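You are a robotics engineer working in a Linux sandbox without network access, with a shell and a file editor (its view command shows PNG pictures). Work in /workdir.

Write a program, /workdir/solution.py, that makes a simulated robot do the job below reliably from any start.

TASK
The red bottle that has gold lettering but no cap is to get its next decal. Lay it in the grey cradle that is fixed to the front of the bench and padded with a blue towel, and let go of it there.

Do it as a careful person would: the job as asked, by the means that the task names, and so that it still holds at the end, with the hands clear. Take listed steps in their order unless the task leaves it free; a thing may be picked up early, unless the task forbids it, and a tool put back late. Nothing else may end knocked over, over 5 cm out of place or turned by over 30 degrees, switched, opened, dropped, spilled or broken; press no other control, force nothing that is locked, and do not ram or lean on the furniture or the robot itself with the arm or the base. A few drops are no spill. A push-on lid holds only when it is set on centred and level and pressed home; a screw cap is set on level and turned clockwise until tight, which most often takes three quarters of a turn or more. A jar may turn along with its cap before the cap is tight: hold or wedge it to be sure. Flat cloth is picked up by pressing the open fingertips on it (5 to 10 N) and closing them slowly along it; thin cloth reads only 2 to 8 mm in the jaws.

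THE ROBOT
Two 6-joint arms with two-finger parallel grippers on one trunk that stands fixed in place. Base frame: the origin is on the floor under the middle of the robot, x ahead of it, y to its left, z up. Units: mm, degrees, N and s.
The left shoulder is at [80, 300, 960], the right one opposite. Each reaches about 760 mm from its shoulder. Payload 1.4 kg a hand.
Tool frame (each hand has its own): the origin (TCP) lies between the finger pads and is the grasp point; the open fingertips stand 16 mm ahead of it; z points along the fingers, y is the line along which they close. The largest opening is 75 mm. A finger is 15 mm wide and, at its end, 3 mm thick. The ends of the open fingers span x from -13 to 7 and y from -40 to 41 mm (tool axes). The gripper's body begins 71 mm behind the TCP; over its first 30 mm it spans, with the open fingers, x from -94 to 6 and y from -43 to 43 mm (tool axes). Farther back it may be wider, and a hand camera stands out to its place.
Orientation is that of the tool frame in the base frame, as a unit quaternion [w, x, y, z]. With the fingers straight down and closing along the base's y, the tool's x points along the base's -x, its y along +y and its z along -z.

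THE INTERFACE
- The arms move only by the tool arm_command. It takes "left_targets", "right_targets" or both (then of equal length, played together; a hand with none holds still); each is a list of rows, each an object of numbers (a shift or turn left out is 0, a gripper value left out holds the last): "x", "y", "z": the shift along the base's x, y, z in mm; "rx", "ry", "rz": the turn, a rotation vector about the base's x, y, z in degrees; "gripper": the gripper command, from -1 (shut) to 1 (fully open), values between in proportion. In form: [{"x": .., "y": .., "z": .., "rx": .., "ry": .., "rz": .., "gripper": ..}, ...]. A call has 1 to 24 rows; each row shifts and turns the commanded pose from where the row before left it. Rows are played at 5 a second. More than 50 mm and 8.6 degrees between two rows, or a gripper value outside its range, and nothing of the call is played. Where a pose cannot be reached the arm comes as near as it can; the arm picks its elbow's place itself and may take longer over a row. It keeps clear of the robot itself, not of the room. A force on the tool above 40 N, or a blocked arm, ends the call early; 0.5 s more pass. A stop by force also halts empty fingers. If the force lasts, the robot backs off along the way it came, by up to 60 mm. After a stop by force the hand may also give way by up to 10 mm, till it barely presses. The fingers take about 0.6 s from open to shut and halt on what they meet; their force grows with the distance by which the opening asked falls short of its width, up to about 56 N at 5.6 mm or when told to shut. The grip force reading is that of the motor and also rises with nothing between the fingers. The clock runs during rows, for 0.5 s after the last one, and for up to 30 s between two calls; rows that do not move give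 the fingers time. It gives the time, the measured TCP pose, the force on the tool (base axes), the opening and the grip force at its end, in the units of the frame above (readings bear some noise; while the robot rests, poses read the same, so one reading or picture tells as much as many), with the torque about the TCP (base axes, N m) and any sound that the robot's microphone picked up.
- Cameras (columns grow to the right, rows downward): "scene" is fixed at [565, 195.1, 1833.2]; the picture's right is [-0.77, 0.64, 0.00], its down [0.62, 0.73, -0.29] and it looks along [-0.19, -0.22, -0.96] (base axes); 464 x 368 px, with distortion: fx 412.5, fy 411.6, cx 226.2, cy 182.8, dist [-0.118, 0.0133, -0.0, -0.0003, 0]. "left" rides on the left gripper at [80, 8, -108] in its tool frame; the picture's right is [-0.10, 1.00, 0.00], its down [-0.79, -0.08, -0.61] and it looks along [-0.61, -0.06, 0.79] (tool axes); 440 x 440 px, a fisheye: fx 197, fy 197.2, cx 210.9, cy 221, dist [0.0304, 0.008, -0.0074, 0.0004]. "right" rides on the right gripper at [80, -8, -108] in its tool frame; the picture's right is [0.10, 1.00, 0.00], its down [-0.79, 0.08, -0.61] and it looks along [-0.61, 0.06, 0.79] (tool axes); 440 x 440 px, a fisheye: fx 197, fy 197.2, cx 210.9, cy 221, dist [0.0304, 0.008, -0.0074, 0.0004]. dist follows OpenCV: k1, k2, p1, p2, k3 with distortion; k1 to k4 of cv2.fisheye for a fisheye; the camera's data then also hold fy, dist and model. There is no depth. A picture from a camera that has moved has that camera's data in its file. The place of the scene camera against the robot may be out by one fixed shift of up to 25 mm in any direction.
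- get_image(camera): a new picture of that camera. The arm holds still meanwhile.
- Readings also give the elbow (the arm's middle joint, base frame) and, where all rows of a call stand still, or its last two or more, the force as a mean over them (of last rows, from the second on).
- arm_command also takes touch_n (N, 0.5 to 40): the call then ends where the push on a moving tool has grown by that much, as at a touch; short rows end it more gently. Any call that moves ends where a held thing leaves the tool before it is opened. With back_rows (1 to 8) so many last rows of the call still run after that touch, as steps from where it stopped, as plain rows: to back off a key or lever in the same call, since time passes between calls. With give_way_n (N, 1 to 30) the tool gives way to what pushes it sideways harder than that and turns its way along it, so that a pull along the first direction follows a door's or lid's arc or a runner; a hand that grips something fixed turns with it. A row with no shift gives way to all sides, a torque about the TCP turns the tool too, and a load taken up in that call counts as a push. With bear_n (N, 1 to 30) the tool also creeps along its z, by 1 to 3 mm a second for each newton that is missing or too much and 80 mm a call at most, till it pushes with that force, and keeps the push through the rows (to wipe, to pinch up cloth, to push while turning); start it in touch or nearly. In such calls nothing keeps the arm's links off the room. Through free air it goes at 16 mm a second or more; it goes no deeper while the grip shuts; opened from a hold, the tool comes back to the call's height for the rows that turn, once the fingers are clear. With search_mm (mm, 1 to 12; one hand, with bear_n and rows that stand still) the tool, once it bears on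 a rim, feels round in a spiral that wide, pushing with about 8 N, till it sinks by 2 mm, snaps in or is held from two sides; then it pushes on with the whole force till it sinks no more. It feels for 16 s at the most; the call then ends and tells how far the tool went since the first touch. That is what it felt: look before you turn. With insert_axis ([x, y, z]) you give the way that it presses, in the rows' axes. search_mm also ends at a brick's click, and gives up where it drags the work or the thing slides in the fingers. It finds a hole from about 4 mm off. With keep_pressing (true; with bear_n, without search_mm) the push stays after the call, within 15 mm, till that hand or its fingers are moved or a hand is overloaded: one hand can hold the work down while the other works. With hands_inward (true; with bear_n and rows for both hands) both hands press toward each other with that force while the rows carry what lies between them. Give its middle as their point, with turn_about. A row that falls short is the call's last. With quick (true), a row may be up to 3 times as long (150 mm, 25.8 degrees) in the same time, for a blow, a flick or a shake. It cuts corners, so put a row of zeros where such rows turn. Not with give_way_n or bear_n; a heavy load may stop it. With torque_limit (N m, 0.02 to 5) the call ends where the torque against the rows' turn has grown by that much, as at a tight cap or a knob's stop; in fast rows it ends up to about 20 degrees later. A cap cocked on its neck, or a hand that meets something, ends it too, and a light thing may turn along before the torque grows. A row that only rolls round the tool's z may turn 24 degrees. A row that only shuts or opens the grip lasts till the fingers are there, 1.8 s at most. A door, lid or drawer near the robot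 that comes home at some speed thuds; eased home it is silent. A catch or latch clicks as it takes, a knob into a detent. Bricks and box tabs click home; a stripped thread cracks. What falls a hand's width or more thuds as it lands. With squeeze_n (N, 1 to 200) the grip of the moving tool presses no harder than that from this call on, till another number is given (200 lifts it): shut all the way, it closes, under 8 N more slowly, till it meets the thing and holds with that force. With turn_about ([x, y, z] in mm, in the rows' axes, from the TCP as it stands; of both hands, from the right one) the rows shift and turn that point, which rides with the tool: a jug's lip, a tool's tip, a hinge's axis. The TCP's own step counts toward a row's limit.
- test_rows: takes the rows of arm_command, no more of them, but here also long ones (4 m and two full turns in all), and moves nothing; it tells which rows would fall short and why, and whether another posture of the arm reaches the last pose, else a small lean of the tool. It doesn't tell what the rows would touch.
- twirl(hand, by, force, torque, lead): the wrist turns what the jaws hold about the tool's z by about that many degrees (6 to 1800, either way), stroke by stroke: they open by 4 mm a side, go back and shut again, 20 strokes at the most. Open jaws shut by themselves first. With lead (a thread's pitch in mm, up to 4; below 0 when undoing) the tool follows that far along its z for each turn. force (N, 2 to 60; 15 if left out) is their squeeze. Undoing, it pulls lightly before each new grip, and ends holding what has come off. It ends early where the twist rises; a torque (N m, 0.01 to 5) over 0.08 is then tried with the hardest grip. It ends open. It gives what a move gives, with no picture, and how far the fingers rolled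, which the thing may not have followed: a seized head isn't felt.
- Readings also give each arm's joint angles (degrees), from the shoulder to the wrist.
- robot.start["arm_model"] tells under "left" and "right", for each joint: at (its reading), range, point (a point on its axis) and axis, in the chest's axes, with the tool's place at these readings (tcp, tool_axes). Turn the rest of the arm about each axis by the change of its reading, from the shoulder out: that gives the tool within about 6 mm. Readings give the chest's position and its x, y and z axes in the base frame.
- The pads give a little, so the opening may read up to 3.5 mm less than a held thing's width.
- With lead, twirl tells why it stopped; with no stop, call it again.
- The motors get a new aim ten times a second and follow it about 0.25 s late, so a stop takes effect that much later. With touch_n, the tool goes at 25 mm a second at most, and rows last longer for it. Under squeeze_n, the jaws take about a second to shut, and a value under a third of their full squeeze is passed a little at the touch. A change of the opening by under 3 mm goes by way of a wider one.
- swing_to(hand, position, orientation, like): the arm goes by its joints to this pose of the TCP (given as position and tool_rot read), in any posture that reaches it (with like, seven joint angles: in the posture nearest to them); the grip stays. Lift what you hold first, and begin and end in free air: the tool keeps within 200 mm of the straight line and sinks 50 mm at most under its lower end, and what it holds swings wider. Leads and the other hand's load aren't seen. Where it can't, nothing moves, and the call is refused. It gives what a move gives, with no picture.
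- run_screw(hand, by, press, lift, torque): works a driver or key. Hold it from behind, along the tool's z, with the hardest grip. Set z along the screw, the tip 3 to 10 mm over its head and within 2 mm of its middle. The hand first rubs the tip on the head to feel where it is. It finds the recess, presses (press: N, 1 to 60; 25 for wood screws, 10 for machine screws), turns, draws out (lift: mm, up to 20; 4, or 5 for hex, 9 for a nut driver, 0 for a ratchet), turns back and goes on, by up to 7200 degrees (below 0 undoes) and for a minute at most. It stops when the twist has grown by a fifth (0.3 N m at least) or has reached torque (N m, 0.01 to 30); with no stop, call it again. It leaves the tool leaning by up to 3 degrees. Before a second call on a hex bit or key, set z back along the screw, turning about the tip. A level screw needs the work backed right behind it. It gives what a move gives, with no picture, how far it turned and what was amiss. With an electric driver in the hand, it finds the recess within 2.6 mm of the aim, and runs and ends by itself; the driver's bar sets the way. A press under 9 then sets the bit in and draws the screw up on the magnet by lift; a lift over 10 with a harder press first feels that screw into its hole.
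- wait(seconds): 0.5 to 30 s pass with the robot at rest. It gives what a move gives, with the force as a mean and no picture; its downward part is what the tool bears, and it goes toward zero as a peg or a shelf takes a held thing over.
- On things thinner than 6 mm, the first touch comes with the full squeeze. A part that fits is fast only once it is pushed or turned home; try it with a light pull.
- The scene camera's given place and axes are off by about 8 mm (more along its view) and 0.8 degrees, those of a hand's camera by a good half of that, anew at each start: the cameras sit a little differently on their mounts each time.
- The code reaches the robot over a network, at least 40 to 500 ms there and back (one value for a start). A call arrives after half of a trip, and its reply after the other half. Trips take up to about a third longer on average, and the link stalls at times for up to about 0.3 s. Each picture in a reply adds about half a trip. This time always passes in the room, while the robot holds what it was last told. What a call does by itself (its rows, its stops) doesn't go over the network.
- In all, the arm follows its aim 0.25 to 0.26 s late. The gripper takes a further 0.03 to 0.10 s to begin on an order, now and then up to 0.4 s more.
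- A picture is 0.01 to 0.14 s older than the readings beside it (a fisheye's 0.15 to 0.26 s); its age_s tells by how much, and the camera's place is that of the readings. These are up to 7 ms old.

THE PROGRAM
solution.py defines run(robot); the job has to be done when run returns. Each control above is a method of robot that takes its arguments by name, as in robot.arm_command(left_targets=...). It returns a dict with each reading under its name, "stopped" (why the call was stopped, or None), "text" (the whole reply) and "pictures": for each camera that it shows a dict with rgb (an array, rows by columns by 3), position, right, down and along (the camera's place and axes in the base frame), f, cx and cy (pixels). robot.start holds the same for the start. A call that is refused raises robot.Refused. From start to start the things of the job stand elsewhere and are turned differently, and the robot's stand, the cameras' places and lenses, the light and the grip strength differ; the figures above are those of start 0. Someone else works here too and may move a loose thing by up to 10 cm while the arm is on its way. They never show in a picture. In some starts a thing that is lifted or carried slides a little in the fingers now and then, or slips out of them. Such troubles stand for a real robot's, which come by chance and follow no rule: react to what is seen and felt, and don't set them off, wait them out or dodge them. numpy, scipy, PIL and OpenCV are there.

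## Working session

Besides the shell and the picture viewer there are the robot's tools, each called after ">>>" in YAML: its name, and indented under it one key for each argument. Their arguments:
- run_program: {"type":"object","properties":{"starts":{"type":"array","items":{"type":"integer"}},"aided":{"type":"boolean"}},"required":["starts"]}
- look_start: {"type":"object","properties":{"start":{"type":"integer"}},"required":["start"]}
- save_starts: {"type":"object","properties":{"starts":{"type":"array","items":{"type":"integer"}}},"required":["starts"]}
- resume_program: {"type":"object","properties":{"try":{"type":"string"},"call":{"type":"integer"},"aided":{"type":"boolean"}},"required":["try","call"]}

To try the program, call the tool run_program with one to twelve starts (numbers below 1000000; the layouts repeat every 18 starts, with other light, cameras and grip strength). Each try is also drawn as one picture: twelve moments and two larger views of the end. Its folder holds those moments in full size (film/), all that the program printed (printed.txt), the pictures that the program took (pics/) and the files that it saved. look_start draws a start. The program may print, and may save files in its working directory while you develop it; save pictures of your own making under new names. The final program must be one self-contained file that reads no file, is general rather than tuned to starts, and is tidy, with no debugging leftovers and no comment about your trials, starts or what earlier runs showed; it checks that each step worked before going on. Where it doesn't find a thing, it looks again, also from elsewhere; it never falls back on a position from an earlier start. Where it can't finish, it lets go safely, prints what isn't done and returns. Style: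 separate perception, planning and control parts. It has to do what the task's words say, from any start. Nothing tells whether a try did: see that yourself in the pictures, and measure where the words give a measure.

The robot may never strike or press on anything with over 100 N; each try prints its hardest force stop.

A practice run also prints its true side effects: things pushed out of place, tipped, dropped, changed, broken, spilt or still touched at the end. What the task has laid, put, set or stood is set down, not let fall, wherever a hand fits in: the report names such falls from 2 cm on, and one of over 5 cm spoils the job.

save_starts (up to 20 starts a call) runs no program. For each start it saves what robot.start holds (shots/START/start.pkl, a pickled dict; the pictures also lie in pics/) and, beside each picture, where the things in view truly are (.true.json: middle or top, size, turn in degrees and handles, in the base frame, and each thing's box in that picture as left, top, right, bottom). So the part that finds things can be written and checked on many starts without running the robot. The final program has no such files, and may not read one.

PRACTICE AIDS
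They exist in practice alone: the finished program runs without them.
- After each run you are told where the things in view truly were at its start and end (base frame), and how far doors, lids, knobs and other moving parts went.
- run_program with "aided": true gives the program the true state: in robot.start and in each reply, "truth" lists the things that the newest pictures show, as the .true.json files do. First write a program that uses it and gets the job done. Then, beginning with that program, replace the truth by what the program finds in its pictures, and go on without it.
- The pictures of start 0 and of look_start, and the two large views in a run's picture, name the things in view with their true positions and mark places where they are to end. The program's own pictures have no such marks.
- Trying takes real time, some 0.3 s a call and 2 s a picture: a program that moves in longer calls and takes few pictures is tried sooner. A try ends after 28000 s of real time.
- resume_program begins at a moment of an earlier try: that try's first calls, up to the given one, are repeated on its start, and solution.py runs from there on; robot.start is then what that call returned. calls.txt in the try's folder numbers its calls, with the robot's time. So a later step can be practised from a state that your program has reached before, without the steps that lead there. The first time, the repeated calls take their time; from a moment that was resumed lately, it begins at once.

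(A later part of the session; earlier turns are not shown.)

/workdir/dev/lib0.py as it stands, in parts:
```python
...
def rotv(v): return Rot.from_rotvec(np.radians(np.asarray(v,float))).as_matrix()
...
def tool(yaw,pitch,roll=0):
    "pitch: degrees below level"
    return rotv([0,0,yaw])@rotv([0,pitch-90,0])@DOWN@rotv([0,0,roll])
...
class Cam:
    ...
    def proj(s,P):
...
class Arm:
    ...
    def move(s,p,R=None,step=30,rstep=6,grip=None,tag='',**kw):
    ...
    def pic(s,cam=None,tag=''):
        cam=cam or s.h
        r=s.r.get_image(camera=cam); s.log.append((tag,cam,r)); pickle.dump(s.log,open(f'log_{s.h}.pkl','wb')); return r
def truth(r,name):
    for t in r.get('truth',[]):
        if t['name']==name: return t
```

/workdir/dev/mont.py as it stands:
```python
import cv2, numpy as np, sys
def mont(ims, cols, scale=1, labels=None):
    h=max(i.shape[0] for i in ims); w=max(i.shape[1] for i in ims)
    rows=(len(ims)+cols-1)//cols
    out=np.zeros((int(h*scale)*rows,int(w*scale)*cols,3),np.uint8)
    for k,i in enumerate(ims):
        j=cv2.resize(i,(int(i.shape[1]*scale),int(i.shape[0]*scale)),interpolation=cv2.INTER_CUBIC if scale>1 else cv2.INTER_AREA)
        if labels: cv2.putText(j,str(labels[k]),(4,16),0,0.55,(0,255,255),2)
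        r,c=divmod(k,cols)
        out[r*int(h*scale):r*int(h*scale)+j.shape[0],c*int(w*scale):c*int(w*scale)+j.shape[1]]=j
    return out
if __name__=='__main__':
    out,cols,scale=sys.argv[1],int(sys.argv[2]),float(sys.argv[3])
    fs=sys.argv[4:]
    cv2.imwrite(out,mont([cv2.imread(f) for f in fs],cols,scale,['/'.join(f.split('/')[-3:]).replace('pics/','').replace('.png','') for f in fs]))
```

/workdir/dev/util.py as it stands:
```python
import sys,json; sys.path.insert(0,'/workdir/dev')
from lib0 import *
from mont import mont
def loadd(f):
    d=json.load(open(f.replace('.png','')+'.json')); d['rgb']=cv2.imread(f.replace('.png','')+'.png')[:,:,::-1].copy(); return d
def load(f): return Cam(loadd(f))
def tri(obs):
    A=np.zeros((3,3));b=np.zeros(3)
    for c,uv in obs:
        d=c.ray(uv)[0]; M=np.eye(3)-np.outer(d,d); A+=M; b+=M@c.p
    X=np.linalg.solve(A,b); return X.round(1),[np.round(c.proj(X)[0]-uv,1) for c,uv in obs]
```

View /workdir/dev/m1.png

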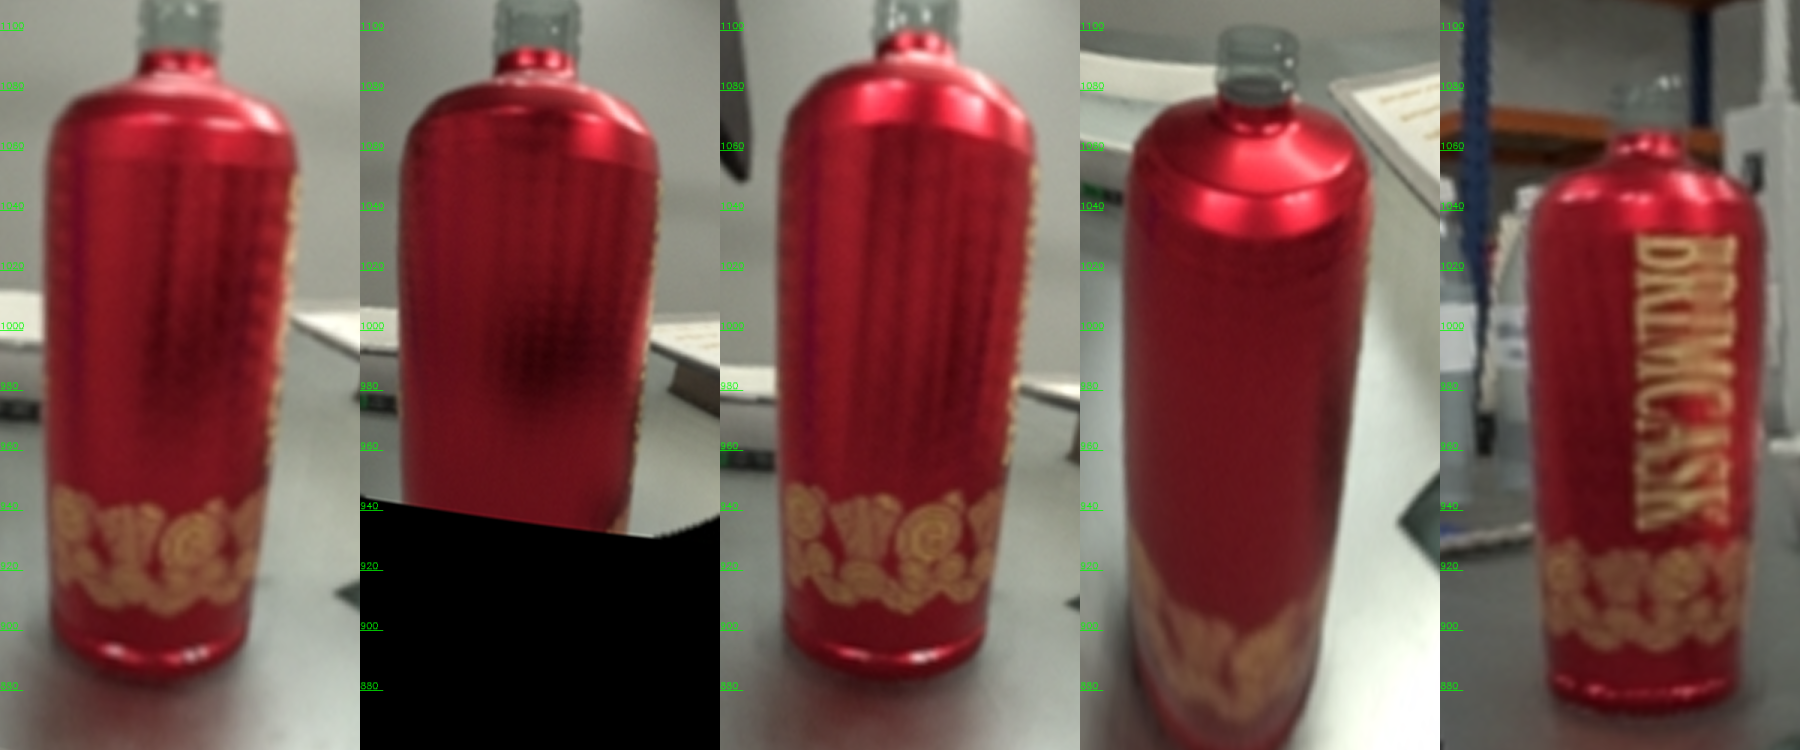

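View /workdir/runs/002_start0/film.png

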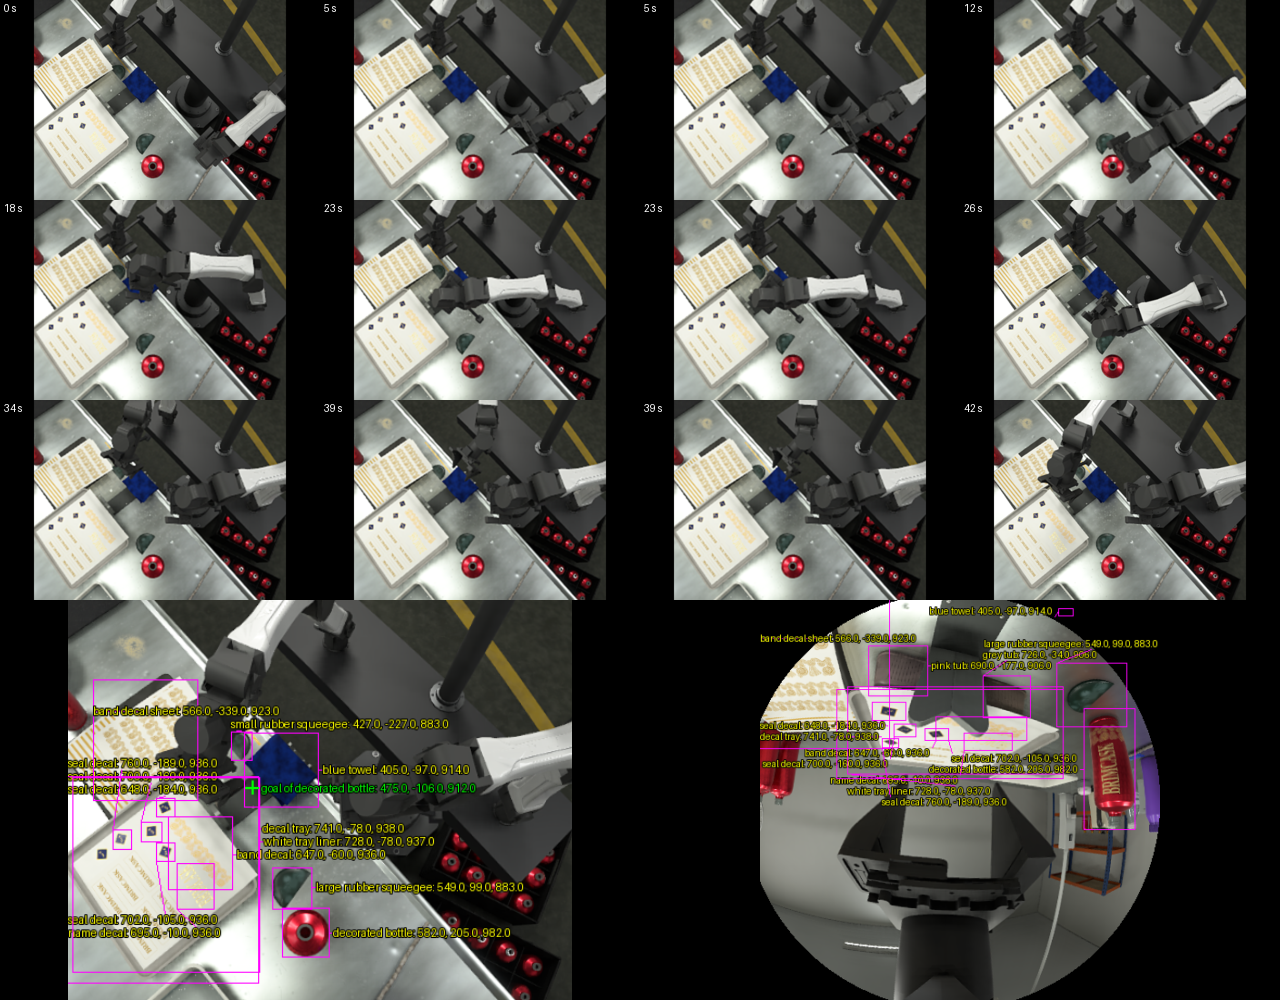

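```bash
cd /workdir; cat > dev/prof.py <<'E'
import sys; sys.path.insert(0,'dev')
from util import *
from scipy.ndimage import map_coordinates, gaussian_filter1d
from scipy.interpolate import PchipInterpolator
def outline(cp,b,a,prof,step=3):
    # polyline profile -> contour generator points + 3D normals
    H=[];Rr=[];A=[]
    ang=np.arctan2(-(np.diff(prof[:,1])),np.diff(prof[:,0]))
    v=cp-b; hc=v@a; e1=v-hc*a; D=np.linalg.norm(e1); e1/=D; e2=np.cross(a,e1)
    for i in range(len(ang)):
        n=NS[i]; t=(np.arange(n)+.5)/n
        H+=list(prof[i,0]+t*(prof[i+1,0]-prof[i,0])); Rr+=list(prof[i,1]+t*(prof[i+1,1]-prof[i,1])); A+=[ang[i]]*n
    H,Rr,A=map(np.array,(H,Rr,A))
    c=(Rr+np.tan(A)*(H-hc))/D; ok=abs(c)<1; ph=np.arccos(np.clip(c,-1,1))
    # corners
    an=np.r_[-np.pi/2,ang]
    for i in range(len(ang)):
        p=np.radians(np.arange(3,180,6.)); al=np.arctan((D*np.cos(p)-prof[i,1])/(prof[i,0]-hc))
        H=np.r_[H,p*0+prof[i,0]];Rr=np.r_[Rr,p*0+prof[i,1]];A=np.r_[A,al];ph=np.r_[ph,p]; ok=np.r_[ok,(al>an[i])&(al<an[i+1])]
    H,Rr,A,ok=[np.r_[x,x] for x in (H,Rr,A,ok)]; ph=np.r_[ph,-ph]
    rad=np.cos(ph)[:,None]*e1+np.sin(ph)[:,None]*e2
    return b+H[:,None]*a+Rr[:,None]*rad, np.cos(A)[:,None]*rad+np.sin(A)[:,None]*a, ok,H
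def redness(rgb):
    f=rgb.astype(np.float32); return f[...,0]-.5*(f[...,1]+f[...,2])
def search(F,uv,n,w):
    t=np.arange(-w-2,w+2.01,.5); S=uv[:,None]+t[None,:,None]*n[:,None]
    v=map_coordinates(F,[S[...,1],S[...,0]],order=1); g=-gaussian_filter1d(v,1.5,axis=1,order=1)*2
    k=np.argmax(g[:,3:-3],1)+3; i=np.arange(len(k)); a,b,c=g[i,k-1],g[i,k],g[i,k+1]
    return t[k]+.5*np.clip(.5*(a-c)/(a-2*b+c-1e-9),-1,1),b
NS=[2,8,8,8,8,8,8,4,4,8,4]
def mk(x): return np.array([[0,x[0]],[4,x[1]],[25,x[2]],[50,x[3]],[75,x[4]],[100,x[5]],[125,x[6]],[x[7],41],[x[8],39.3],[x[9],34.5],[x[10],x[11]],[185,x[11]]])
if __name__=='__main__':
  d='runs/002_start0/pics/'
  C=[load(d+n) for n in ('004_left','006_left','008_left','011_left','028_right','030_right','032_right','035_right')]
  x=np.array([28,31,33.5,36,38,39.5,40.5,150,158,166,178,13.])
  P=np.array([[582,214,903,0,-.05],[582,214,903,0,-.05],[582,210,905,0,-.05],[582,215,895,0,-.05]]+[[590,202,878,0,0]]*4,float)
  def pose(p): a=np.r_[p[3:5],1]; return p[:3],a/np.linalg.norm(a)
  for it,w in enumerate([14,10,6,4,3,2,2,2]):
    M=[]
    for c,p in zip(C,P):
        X,N,ok,H=outline(c.p,*pose(p),mk(x)); uv=c.proj(X); n=c.proj(X+N*.1)-uv; n/=np.linalg.norm(n,axis=1)[:,None]
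        t,g=search(redness(c.rgb),uv,n,w); ok&=(g>8)&(np.linalg.norm(uv-c.K[:2,2],axis=1)<222)
        M.append((ok,uv+n*t[:,None],n))
    x0=x.copy()
    def f(z):
        r=[(z[:12]-x0)*(30 if it<3 else .3)]
        for c,p,(ok,T,n) in zip(C,z[12:].reshape(-1,5),M):
            X=outline(c.p,*pose(p),mk(z[:12]))[0]; r.append(((c.proj(X)-T)*n).sum(1)[ok])
        return np.concatenate(r)
    s=least_squares(f,np.r_[x,P.ravel()],loss='cauchy',f_scale=max(.3,w/6),x_scale='jac',max_nfev=15); x=s.x[:12];P=s.x[12:].reshape(-1,5)
    print(w,np.median(abs(s.fun)),x.round(1))
  np.set_printoptions(suppress=True);print(P.round(3))
  ims=[]
  for c,p in zip(C[:4],P):
    b,a=pose(p); v=b-c.p; v-=a*(v@a); v/=np.linalg.norm(v); s=np.cross(v,a)
    u,z=np.meshgrid(np.arange(-50,50,.25),np.arange(220,130,-.25))
    Q=b+u[...,None]*s+z[...,None]*a; uv=c.proj(Q.reshape(-1,3)).reshape(*u.shape,2).astype(np.float32)
    im=cv2.remap(c.rgb[:,:,::-1],uv[...,0],uv[...,1],cv2.INTER_CUBIC)
    for h,r in ((204,13.5),(185,13),(x[10],x[11]),(x[9],34.5),(x[7],41)):
        for ph in np.arange(0,6.28,.15):
            X=b+a*h+r*(np.cos(ph)*s+np.sin(ph)*v); dd=X-c.p; X=c.p+dd*((b-c.p)@v)/(dd@v)
            cv2.circle(im,(int(((X-b)@s+50)*4),int((220-(X-b)@a)*4)),1,(0,255,0),-1)
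    ims.append(im)
  cv2.imwrite('dev/m1.png',mont(ims,4,1))
E
python3 dev/prof.py
```

```text
14 0.2392822753891174 [ 28.   31.   33.5  36.   38.   39.5  40.5 150.  158.  166.  178.   13. ]
10 0.22949894179836564 [ 28.   31.   33.5  36.   37.9  39.4  40.5 150.  158.  166.  178.   13. ]
6 0.19724886013200693 [ 28.   31.   33.5  36.   37.5  38.9  40.5 150.  158.  166.  178.   13. ]
4 0.1687814815628799 [ 29.   31.7  33.7  36.   37.8  39.   40.6 151.  160.8 168.3 179.6  13. ]
3 0.16304885752270204 [ 29.1  31.7  33.8  36.1  37.9  39.1  40.6 151.5 161.6 169.  179.6  13.1]
2 0.1551261123014006 [ 29.1  31.8  33.9  36.1  37.9  39.1  40.7 151.9 161.9 169.3 179.7  13.2]
2 0.15924920265306317 [ 29.1  31.9  33.9  36.2  37.9  39.1  40.7 152.2 162.1 169.5 179.7  13.3]
2 0.1594509050722676 [ 29.1  31.9  33.9  36.2  37.9  39.1  40.7 152.4 162.2 169.6 179.8  13.3]
[[575.415 216.512 903.818   0.042  -0.059]
 [574.945 216.828 898.592  -0.006  -0.047]
 [572.676 212.192 901.773   0.017  -0.059]
 [587.521 216.523 894.339  -0.027  -0.054]
 [590.039 204.133 871.266   0.091   0.122]
 [588.478 200.392 879.901   0.095   0.117]
 [592.129 204.301 878.807   0.071   0.053]
 [591.205 200.634 874.703   0.057   0.117]]
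```

View /workdir/dev/m1.png

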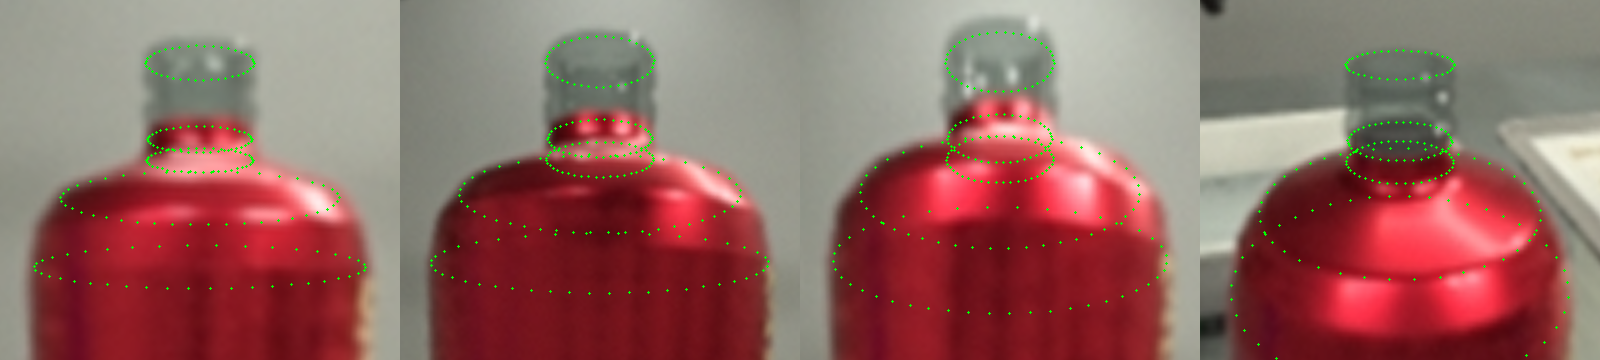

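```bash
cd /workdir; cat > dev/lib1.py <<'E'
from scipy.ndimage import map_coordinates, gaussian_filter1d
E
sed -n '/^def outline/,/^NS=/p' dev/prof.py >> dev/lib1.py
cat >> dev/lib1.py <<'E'
PROF=np.array([[0,29.1],[4,31.9],[25,33.9],[50,36.2],[75,37.9],[100,39.3],[125,40.6],[152.4,41],[162.2,39.3],[169.6,34.5],[180,13.3],[186,13.3]])
def unit(v): return v/np.linalg.norm(v)
def fitb(c,b0,a0,ws=(30,20,12,8,5,3,2,2),tilt=3):
    F=redness(c.rgb); e1=unit(np.cross(a0,b0-c.p)); e2=np.cross(a0,e1); x=np.zeros(5)
    def pose(x):
        a=unit(a0+np.radians(x[3])*e1+np.radians(x[4])*e2); return b0+100*a0+x[:3]-100*a,a
    for w in ws:
        X,N,ok,H=outline(c.p,*pose(x),PROF); uv=c.proj(X); n=c.proj(X+N*.1)-uv; n/=np.linalg.norm(n,axis=1)[:,None]
        t,g=search(F,uv,n,w); ok&=(g>8)&(np.linalg.norm(uv-c.K[:2,2],axis=1)<218); T=uv+n*t[:,None]
        s=least_squares(lambda x:np.r_[((c.proj(outline(c.p,*pose(x),PROF)[0])-T)*n).sum(1)[ok]/max(.3,w/6),np.tile(x[3:]/tilt/2,4)],x,loss='cauchy',max_nfev=15); x=s.x
    print('fit',pose(x)[0].round(1),pose(x)[1].round(3),(abs(s.fun)<2).sum(),ok.sum())
    return pose(x)
def tb(r):
    t=truth(r,'decorated bottle'); print('   TRUE',t)
def inhand(arm,b,a):
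    p,R=arm.pose(); bb,aa=R.T@(b-p),R.T@a; h=-bb@aa
    print('   inhand h',round(h,1),'off',(bb+aa*h).round(1),'alpha',round(np.degrees(np.arctan2(-aa[0],aa[2])),1),'side',round(np.degrees(aa[1]),1)); return bb,aa
def look(arm,b,a,**k):
    r=arm.pic(); tb(r); b,a=fitb(Cam(r['pictures'][arm.h]),b,a,**k); inhand(arm,b,a); return b,a
def held(arm,bb,aa):
    p,R=arm.pose(); return p+R@bb,R@aa
def goto(arm,p,R=None,**k):
    arm.move(np.array(p)+arm.cp-arm.pose()[0],R,**k)
E
cat > dev/e2.py <<'E'
def run(robot):
    Z=np.array([0,0,1.]); B=np.array(truth(robot.start,'decorated bottle')['centre'])-102*Z
    L=Arm(robot,'left'); R=Arm(robot,'right')
    L.move([300,300,1020],tool(0,85)); T=tool(-10,20)
    L.move(B+200*Z-T[:,2]*70,T); b,a=look(L,B,Z)
    goto(L,b+194*a-T[:,2]*30); b,a=look(L,b,a)
    goto(L,b+194*a+T[:,2]*2,step=10); b,a=look(L,b,a)
    goto(L,b+194*a+T[:,2]*2,step=10)
    L.move(L.cp,grip=-1); b,a=look(L,b,a); H=inhand(L,b,a)
    L.move(L.cp+50*Z,step=15); b,a=look(L,*held(L,*H))
    L.move([540,100,1200],tool(-35,20)); b,a=look(L,*held(L,*H))
    ax=rotv([0,0,40])@[0,1,0]
    L.move([540,100,1200],rotv(ax*30)@tool(-35,20)); b,a=look(L,*held(L,*H))
    R.move([300,-300,1030],tool(0,80)); T=tool(40,0)
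    R.move(b+20*a-T[:,2]*90,T); b,a=look(R,b,a,ws=(40,40,30,20,12,8,5,3,2,2),tilt=6)
    def fr(a):
        y=unit(np.cross(a,T[:,2])); z=rotv(y*60)@a; return np.c_[np.cross(y,z),y,z]
    goto(R,b-25*a,fr(a)); b,a=look(R,b,a)
    goto(R,b+0*a,fr(a),step=10); b,a=look(R,b,a)
    goto(R,b+20*a,step=10); b,a=look(R,b,a)
    goto(R,b+35*a,step=10); b,a=look(R,b,a)
    R.move(R.cp,grip=-1); b,a=look(R,b,a,ws=(8,5,3,2)); L.pic()
    L.move(L.cp,grip=1); L.move(L.cp-L.cR[:,2]*120);L.pic(); b,a=look(R,b,a,ws=(8,5,3,2)); H=inhand(R,b,a)
    R.move([440,-106,1030],tool(0,45),rstep=4); look(R,*held(R,*H),tilt=10,ws=(12,8,5,3,2))
    L.move([470,20,1050],tool(-70,25)); L.pic()
    for i in range(3):
        robot.wait(seconds=5); look(R,*held(R,*H),tilt=10,ws=(12,8,5,3,2))
    L.pic()
E
cat dev/lib0.py dev/lib1.py dev/e2.py > solution.py
```

```text
(no output)
```

>>> run_program:
  starts: [0]
  aided: true

```text
start 0: the program ran to its end; ended at 77 s after 45 calls; force stops 0; side effects: work bottle is still touched; picture: runs/003_start0/film.png
truly, at the start (base frame, mm): decorated bottle middle [582.0, 205.0, 982.0], turned -18.0 degrees; bottle cradle top [475.0, -106.0, 912.0], turned -90.0 degrees; gold stripe decal middle [391.0, -292.0, 880.0], its own corners [[391.0, -187.0, 880.0], [384.0, -398.0, 880.0], [391.0, -398.0, 880.0], [398.0, -187.0, 880.0]], 100% lying open; small rubber squeegee middle [427.0, -227.0, 883.0], turned -180.0 degrees; blue towel middle [405.0, -97.0, 914.0], its own corners [[453.0, -33.0, 905.0], [455.0, -162.0, 914.0], [452.0, -154.0, 923.0], [445.0, -25.0, 911.0]], 51% lying open; band decal sheet middle [566.0, -339.0, 923.0], its own corners [[449.0, -233.0, 922.0], [433.0, -422.0, 923.0], [682.0, -444.0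, 923.0], [698.0, -255.0, 923.0]], 100% lying open; band decal sheet middle [566.0, -346.0, 922.0], its own corners [[444.0, -248.0, 922.0], [439.0, -438.0, 923.0], [688.0, -444.0, 923.0], [693.0, -254.0, 923.0]], 100% lying open; beige tub middle [578.0, -383.0, 899.0], turned -90.0 degrees; black tray middle [608.0, -356.0, 917.0], turned -90.0 degrees; large rubber squeegee middle [549.0, 99.0, 883.0], turned -76.0 degrees; bottle swab middle [556.0, 399.0, 886.0], turned 15.0 degrees; sponge middle [440.0, 600.0, 896.0]; wipe sachet middle [619.0, 456.0, 882.0]; drinking flask middle [575.0, 515.0, 989.0], turned -90.0 degrees; seal decal middle [648.0, -184.0, 936.0], its own corners [[625.0, -178.0, 937.0], [642.0, -207.0, 936.0], [671.0, -190.0, 937.0], [654.0, -161.0, 936.0]], 100% lying open; stripe decal sheet middle [675.0, -358.0, 922.0], its own corners [[589.0, -250.0, 922.0], [601.0, -475.0, 922.0], [761.0, -466.0, 922.0], [749.0, -242.0, 922.0]], 100% lying open
truly, at the end (base frame, mm): decorated bottle middle [476.0, -105.0, 969.0], turned -93.0 degrees; bottle cradle top [475.0, -106.0, 912.0], turned -90.0 degrees; blue towel middle [405.0, -97.0, 914.0], its own corners [[453.0, -34.0, 905.0], [455.0, -162.0, 914.0], [453.0, -155.0, 923.0], [444.0, -25.0, 911.0]], 51% lying open; small rubber squeegee middle [427.0, -227.0, 883.0], turned -180.0 degrees; large rubber squeegee middle [549.0, 99.0, 883.0], turned -76.0 degrees; band decal middle [647.0, -60.0, 936.0], its own corners [[627.0, 28.0, 937.0], [631.0, -148.0, 937.0], [667.0, -147.0, 937.0], [663.0, 28.0, 937.0]], 100% lying open; gold stripe decal middle [391.0, -292.0, 880.0], its own corners [[391.0, -187.0, 880.0], [384.0, -398.0, 880.0], [391.0, -398.0, 880.0], [398.0, -187.0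, 880.0]], 100% lying open; seal decal middle [648.0, -184.0, 936.0], its own corners [[625.0, -178.0, 937.0], [642.0, -207.0, 936.0], [671.0, -190.0, 937.0], [654.0, -161.0, 936.0]], 100% lying open; name decal middle [695.0, -10.0, 936.0], its own corners [[676.0, -54.0, 936.0], [708.0, -56.0, 937.0], [714.0, 34.0, 936.0], [682.0, 36.0, 936.0]], 100% lying open; band decal sheet middle [566.0, -339.0, 923.0], its own corners [[449.0, -233.0, 922.0], [433.0, -422.0, 923.0], [682.0, -444.0, 923.0], [698.0, -255.0, 923.0]], 100% lying open; seal decal middle [702.0, -105.0, 936.0], its own corners [[690.0, -84.0, 937.0], [681.0, -117.0, 937.0], [714.0, -126.0, 936.0], [723.0, -93.0, 936.0]], 100% lying open; band decal sheet middle [566.0, -346.0, 922.0], its own corners [[444.0, -248.0, 922.0], [439.0, -438.0, 923.0], [688.0, -444.0, 923.0], [693.0, -254.0, 923.0]], 100% lying open; pink tub middle [690.0, -177.0, 906.0], turned -101.0 degrees; seal decal middle [700.0, -160.0, 936.0], its own corners [[680.0, -146.0, 936.0], [686.0, -180.0, 936.0], [720.0, -174.0, 937.0], [714.0, -140.0, 936.0]], 100% lying open; grey tub middle [726.0, -34.0, 906.0], turned -90.0 degrees; white tray liner middle [728.0, -78.0, 937.0], its own corners [[584.0, 57.0, 945.0], [584.0, -213.0, 946.0], [873.0, -213.0, 936.0], [873.0, 57.0, 936.0]], 100% lying open
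err [-3.4  0.  -0.3] [-0.   0.2  0.3] F [-3.5, -2.1, 0.8] M [0.04, -0.1, 0.1] w 70.9 55.7 q [38.8, 15.7, 0.0, 101.6, -6.4, 87.0, 3.6] None
   TRUE {'name': 'decorated bottle', 'centre': [504.0, 74.0, 1085.0], 'size': [82.0, 82.0, 204.0], 'yaw': -39.0, 'tilt': 33, 'foot_top_z': [973.0, 1197.0]}
fit [ 466.8   38.7 1003.5] [0.461 0.425 0.779] 40 88
   inhand h 29.8 off [ 1.  -1.9  3.5] alpha 71.9 side 4.9
 t 44.2 p [ 541.2   99.1 1193.2] err [ 1.2 -0.9 -6.8] [0.6 0.6 0.4] F [4.3, -0.7, 3.4] M [0.07, 0.03, 0.07] w 75.0 0.2 q [12.0, 28.2, 0.0, 41.0, 51.1, 58.8, 15.3] None
 t 46.2 p [ 470.2  179.4 1245.6] err [ 3.9 -1.  -4.5] [0.1 1.  0.3] F [-2.5, -1.6, -5.4] M [0.05, -0.08, 0.12] w 75.0 0.1 q [0.9, 17.8, 0.0, 40.2, 66.8, 49.0, 8.5] None
   TRUE {'name': 'decorated bottle', 'centre': [500.0, 70.0, 1050.0], 'size': [82.0, 82.0, 204.0], 'yaw': -40.0, 'tilt': 39, 'foot_top_z': [940.0, 1160.0]}
fit [455.   25.9 990. ] [0.557 0.537 0.633] 26 57
   inhand h 50.4 off [ 4.3 -2.7  8. ] alpha 60.0 side 5.6
   inhand h 50.4 off [ 4.3 -2.7  8. ] alpha 60.0 side 5.6
 t 51.0 p [ 424.4 -101.1 1003.4] err [-15.6   4.9 -26.6] [-0.9  5.7  2.8] F [-1.3, -0.7, -0.4] M [0.17, 0.07, 0.13] w 70.3 55.8 q [33.9, 8.6, 0.0, 95.1, 41.6, 109.5, 24.6] None
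   TRUE {'name': 'decorated bottle', 'centre': [476.0, -104.0, 968.0], 'size': [82.0, 82.0, 204.0], 'yaw': -93.0, 'tilt': 138, 'foot_top_z': [862.0, 1074.0]}
fit [329.2 -90.3 979.3] [ 0.949 -0.055  0.309] 33 36
   inhand h 98.4 off [-2.9  5.4 -5.9] alpha 68.8 side -6.1
 t 54.7 p [ 471.1   21.3 1057.2] err [1.1 1.3 7.2] [-0.4 -0.   0.4] F [-2.8, 3.2, 1.3] M [0.0, 0.13, 0.03] w 75.0 0.1 q [22.9, 13.7, 0.0, 92.0, 18.0, 48.6, -23.7] None
   TRUE {'name': 'decorated bottle', 'centre': [476.0, -105.0, 969.0], 'size': [82.0, 82.0, 204.0], 'yaw': -93.0, 'tilt': 138, 'foot_top_z': [863.0, 1075.0]}
fit [ 417.1 -126.5  967.6] [0.835 0.304 0.459] 33 74
   inhand h 30.3 off [  0.8 -16.8  28. ] alpha 79.4 side 14.6
   TRUE {'name': 'decorated bottle', 'centre': [476.0, -105.0, 969.0], 'size': [82.0, 82.0, 204.0], 'yaw': -93.0, 'tilt': 138, 'foot_top_z': [863.0, 1075.0]}
fit [ 419.8 -129.4  967.5] [0.825 0.34  0.452] 34 61
   inhand h 29.6 off [ -0.2 -18.9  29.6] alpha 79.2 side 16.7
   TRUE {'name': 'decorated bottle', 'centre': [476.0, -105.0, 969.0], 'size': [82.0, 82.0, 204.0], 'yaw': -93.0, 'tilt': 138, 'foot_top_z': [863.0, 1075.0]}
fit [ 444.5 -107.5  931.1] [0.57  0.004 0.822] 46 56
   inhand h 48.0 off [-15.6  -8.2  55.3] alpha 106.0 side -2.1
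```

```bash
cd /workdir; d=runs/003_start0; head -66 $d/printed.txt | sed "s/'name': 'decorated bottle', //; s/'size': \[82.0, 82.0, 204.0\], //; s/ q \[.*\]//"; python3 dev/mont.py dev/m1.png 5 0.9 $(ls $d/pics/*.png | tail -n +6 | head -20)
```

```text
 t 1.7 p [ 299.1  298.9 1015.3] err [-0.9 -1.1 -4.7] [-0.3  1.1 -0.1] F [-2.6, -1.0, -3.4] M [-0.05, -0.03, 0.03] w 74.7 0.1 None
 t 5.0 p [ 516.   217.5 1108.5] err [-1.2  1.1  4.6] [-0.3 -0.3  0.2] F [4.2, -0.2, 2.8] M [-0.03, 0.12, 0.01] w 74.7 0.0 None
   TRUE {'centre': [582.0, 205.0, 982.0], 'yaw': -18.0, 'tilt': 0, 'foot_top_z': [880.0, 1084.0]}
fit [581.3 214.6 897.4] [-0.019 -0.057  0.998] 137 142
   inhand h 211.8 off [-21.4  -4.2  59.2] alpha 110.1 side -3.7
 t 7.2 p [ 547.5  208.2 1094.9] err [-3.7  0.7 -1.9] [-0.2  0.3 -0.1] F [-5.9, 2.1, -2.3] M [-0.02, 0.1, -0.08] w 74.7 0.0 None
   TRUE {'centre': [582.0, 205.0, 982.0], 'yaw': -18.0, 'tilt': 0, 'foot_top_z': [880.0, 1084.0]}
fit [580.4 213.5 896.2] [-0.027 -0.054  0.998] 126 127
   inhand h 199.5 off [-10.2  -0.5  26.3] alpha 111.2 side -3.5
 t 9.7 p [ 576.6  202.9 1090.5] err [-4.2  0.9 -0.6] [-0.2  0.1 -0.1] F [-5.6, 1.1, -3.0] M [-0.01, 0.08, 0.03] w 74.7 0.2 None
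   TRUE {'centre': [582.0, 205.0, 982.0], 'yaw': -18.0, 'tilt': 0, 'foot_top_z': [880.0, 1084.0]}
fit [580.  213.6 895. ] [-0.036 -0.055  0.998] 97 104
   inhand h 195.8 off [ 1.4 -0.7 -3.4] alpha 111.5 side -3.7
 t 11.6 p [ 577.   201.9 1092.1] err [-2.   0.1  3.7] [-0.2 -0.2 -0.1] F [1.3, 0.8, 1.8] M [0.01, 0.09, -0.03] w 74.7 0.0 None
 t 13.2 p [ 577.6  203.  1092.6] err [-1.4  1.2  4.2] [ 0.1 -0.4 -0.2] F [0.5, 0.3, 1.7] M [0.13, 0.13, 0.0] w 26.9 56.2 None
   TRUE {'centre': [582.0, 203.0, 983.0], 'yaw': -18.0, 'tilt': 1, 'foot_top_z': [880.0, 1086.0]}
fit [580.1 208.3 895.6] [-0.038 -0.028  0.999] 94 97
   inhand h 197.1 off [ 1.8 -1.  -4.5] alpha 111.5 side -1.7
   inhand h 197.1 off [ 1.8 -1.  -4.5] alpha 111.5 side -1.7
 t 15.7 p [ 567.6  206.2 1098.9] err [-11.4   4.4 -39.5] [ 1.6  6.8 -0.2] F [-7.9, 1.1, -9.9] M [0.04, -0.14, 0.03] w 26.8 56.1 None
   TRUE {'centre': [560.0, 206.0, 989.0], 'yaw': -17.0, 'tilt': 6, 'foot_top_z': [882.0, 1097.0]}
fit [551.2 212.4 903. ] [ 0.054 -0.035  0.998] 104 103
   inhand h 196.6 off [ 2.2 -1.6 -5. ] alpha 113.5 side -1.0
 t 18.4 p [ 534.2  103.  1165.7] err [ -5.8   3.  -34.3] [2.2 5.9 1.1] F [-7.8, 3.0, -10.6] M [-0.05, -0.19, 0.1] w 26.8 56.5 None
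   TRUE {'centre': [525.0, 104.0, 1056.0], 'yaw': -41.0, 'tilt': 7, 'foot_top_z': [948.0, 1165.0]}
fit [519.4 108.3 969.8] [ 0.056 -0.021  0.998] 76 82
   inhand h 196.5 off [ 1.5 -1.2 -3.5] alpha 112.8 side -0.8
 t 21.1 p [ 540.8  104.4 1174.5] err [  0.8   4.4 -25.5] [3.6 2.6 1.2] F [-10.5, 0.8, -12.3] M [0.22, -0.4, 0.15] w 26.8 55.5 None
   TRUE {'centre': [501.0, 74.0, 1084.0], 'yaw': -40.0, 'tilt': 33, 'foot_top_z': [972.0, 1197.0]}
fit [ 462.6   48.9 1002.4] [0.378 0.285 0.881] 52 62
   inhand h 197.0 off [ 1.4 -1.9 -3.4] alpha 112.3 side -0.9
 t 23.9 p [ 300.8 -301.6 1025.7] err [ 0.8 -1.6 -4.3] [-0.2  0.9 -0. ] F [-3.1, -1.0, -4.0] M [-0.02, -0.14, 0.01] w 75.0 0.0 None
 t 27.9 p [ 400.6   -3.9 1022.1] err [-0.6 -0.6  2.1] [ 0.4  0.4 -0.4] F [-0.2, -1.2, 3.0] M [-0.05, 0.16, 0.03] w 75.0 0.0 None
   TRUE {'centre': [502.0, 74.0, 1084.0], 'yaw': -39.0, 'tilt': 33, 'foot_top_z': [972.0, 1197.0]}
fit [ 462.3   38.6 1010.5] [0.707 0.542 0.455] 66 115
   inhand h -61.4 off [39.4 -5.  20. ] alpha 27.1 side -1.6
 t 31.1 p [441.8  24.8 998.4] err [-3.5 -0.9  1.3] [ 0.2 -0.6  0.3] F [-5.7, -4.1, -3.4] M [0.01, -0.14, 0.05] w 75.0 0.0 None
   TRUE {'centre': [502.0, 74.0, 1084.0], 'yaw': -39.0, 'tilt': 33, 'foot_top_z': [972.0, 1197.0]}
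fit [ 462.1   38.9 1005.3] [0.624 0.461 0.631] 80 122
   inhand h -23.5 off [ 3.2 -1.8  9.6] alpha 71.5 side -0.0
 t 33.7 p [ 462.8   39.8 1008.7] err [-2.8  0.   4.7] [0.1 0.1 0.2] F [-2.7, -2.4, 1.2] M [-0.06, 0.06, 0.07] w 75.0 0.1 None
   TRUE {'centre': [502.0, 74.0, 1085.0], 'yaw': -39.0, 'tilt': 33, 'foot_top_z': [972.0, 1197.0]}
fit [ 461.3   37.2 1002.8] [0.494 0.438 0.751] 47 109
   inhand h 6.3 off [ 0.6 -1.   1.7] alpha 69.3 side 4.2
 t 36.1 p [ 470.8   44.9 1013.6] err [-3.2 -1.1  0.5] [0.1 0.1 0.2] F [-5.5, -3.7, -0.1] M [0.03, -0.07, 0.0] w 75.0 0.1 None
   TRUE {'centre': [502.0, 74.0, 1085.0], 'yaw': -39.0, 'tilt': 33, 'foot_top_z': [972.0, 1197.0]}
fit [ 459.8   33.2 1004.5] [0.505 0.471 0.723] 60 99
   inhand h 17.7 off [-2.2 -0.9 -4.9] alpha 67.0 side 5.2
 t 38.4 p [ 477.4   50.4 1028.7] err [-3.2 -0.4 -0.6] [-0.   0.2  0.3] F [-3.8, -4.2, -1.0] M [0.02, -0.05, 0.09] w 75.0 0.1 None
   TRUE {'centre': [503.0, 74.0, 1085.0], 'yaw': -39.0, 'tilt': 33, 'foot_top_z': [972.0, 1197.0]}
fit [ 465.5   39.6 1003.6] [0.468 0.422 0.776] 42 99
   inhand h 29.6 off [ 1.  -0.1  3.2] alpha 71.7 side 4.5
 t 41.2 p [ 477.2   50.8 1029. ] err [-3.4  0.  -0.3] [-0.   0.2  0.3] F [-3.5, -2.1, 0.8] M [0.04, -0.1, 0.1] w 70.9 55.7 None
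   TRUE {'centre': [504.0, 74.0, 1085.0], 'yaw': -39.0, 'tilt': 33, 'foot_top_z': [973.0, 1197.0]}
fit [ 466.8   38.7 1003.5] [0.461 0.425 0.779] 40 88
   inhand h 29.8 off [ 1.  -1.9  3.5] alpha 71.9 side 4.9
 t 44.2 p [ 541.2   99.1 1193.2] err [ 1.2 -0.9 -6.8] [0.6 0.6 0.4] F [4.3, -0.7, 3.4] M [0.07, 0.03, 0.07] w 75.0 0.2 None
 t 46.2 p [ 470.2  179.4 1245.6] err [ 3.9 -1.  -4.5] [0.1 1.  0.3] F [-2.5, -1.6, -5.4] M [0.05, -0.08, 0.12] w 75.0 0.1 None
   TRUE {'centre': [500.0, 70.0, 1050.0], 'yaw': -40.0, 'tilt': 39, 'foot_top_z': [940.0, 1160.0]}
fit [455.   25.9 990. ] [0.557 0.537 0.633] 26 57
   inhand h 50.4 off [ 4.3 -2.7  8. ] alpha 60.0 side 5.6
   inhand h 50.4 off [ 4.3 -2.7  8. ] alpha 60.0 side 5.6
 t 51.0 p [ 424.4 -101.1 1003.4] err [-15.6   4.9 -26.6] [-0.9  5.7  2.8] F [-1.3, -0.7, -0.4] M [0.17, 0.07, 0.13] w 70.3 55.8 None
   TRUE {'centre': [476.0, -104.0, 968.0], 'yaw': -93.0, 'tilt': 138, 'foot_top_z': [862.0, 1074.0]}
fit [329.2 -90.3 979.3] [ 0.949 -0.055  0.309] 33 36
   inhand h 98.4 off [-2.9  5.4 -5.9] alpha 68.8 side -6.1
```

View /workdir/dev/m1.png

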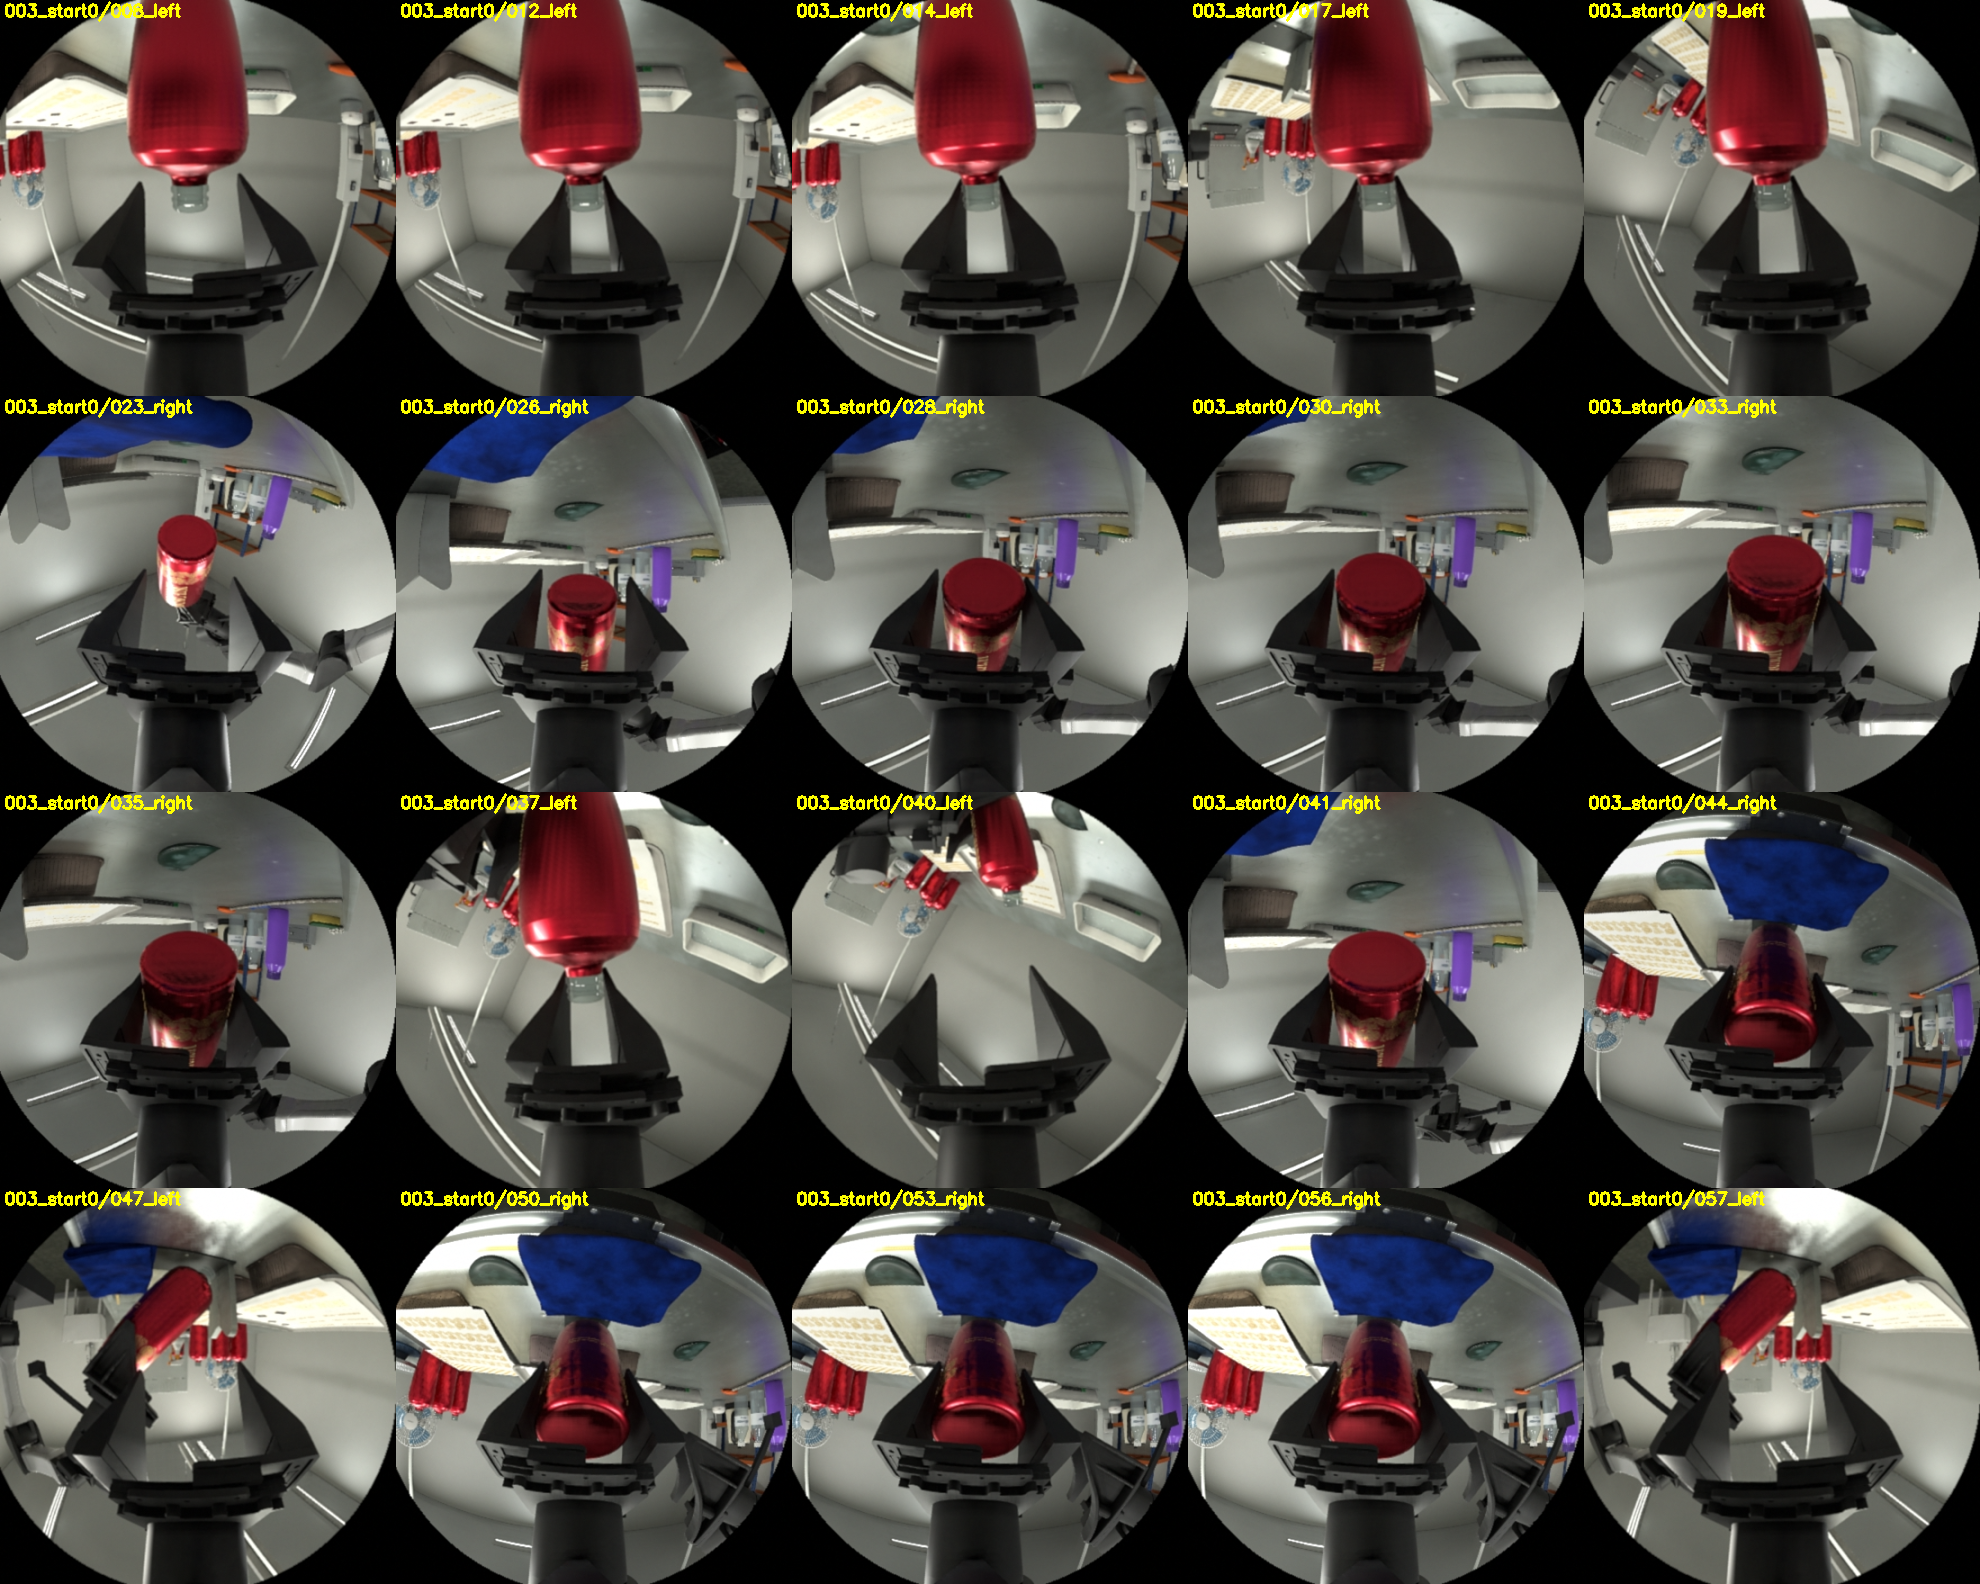

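```bash
cd /workdir; sed -n 24,36p runs/003_start0/calls.txt; cat > dev/e3.py <<'E'
def run(robot):
    R=Arm(robot,'right')
    def st():
        r=robot.get_image(camera='scene'); t=truth(r,'decorated bottle'); p,M=R.pose(); print('  ',t['centre'],t['tilt'],'tool pitch',round(-np.degrees(np.arcsin(M[2,2])),1),'y elev',round(np.degrees(np.arcsin(M[2,1])),1)); return t['tilt']
    R.show=lambda *a:None
    R.move(R.cp+[-20,0,70]); t0=st()
    for i in range(12):
        R.move(R.cp,rotv(R.cR[:,1]*4)@R.cR,rstep=2); t=st()
        if t-t0>8: break
        t0=t
E
cat dev/lib0.py dev/lib1.py dev/e3.py > solution.py
```

```text
24 36.1 s arm_command
25 36.5 s get_image
26 38.4 s arm_command
27 38.8 s get_image
28 41.2 s arm_command
29 41.6 s get_image
30 42.5 s get_image
31 44.2 s arm_command
32 46.2 s arm_command
33 46.6 s get_image
34 47.2 s get_image
35 51.0 s arm_command
36 51.4 s get_image
```

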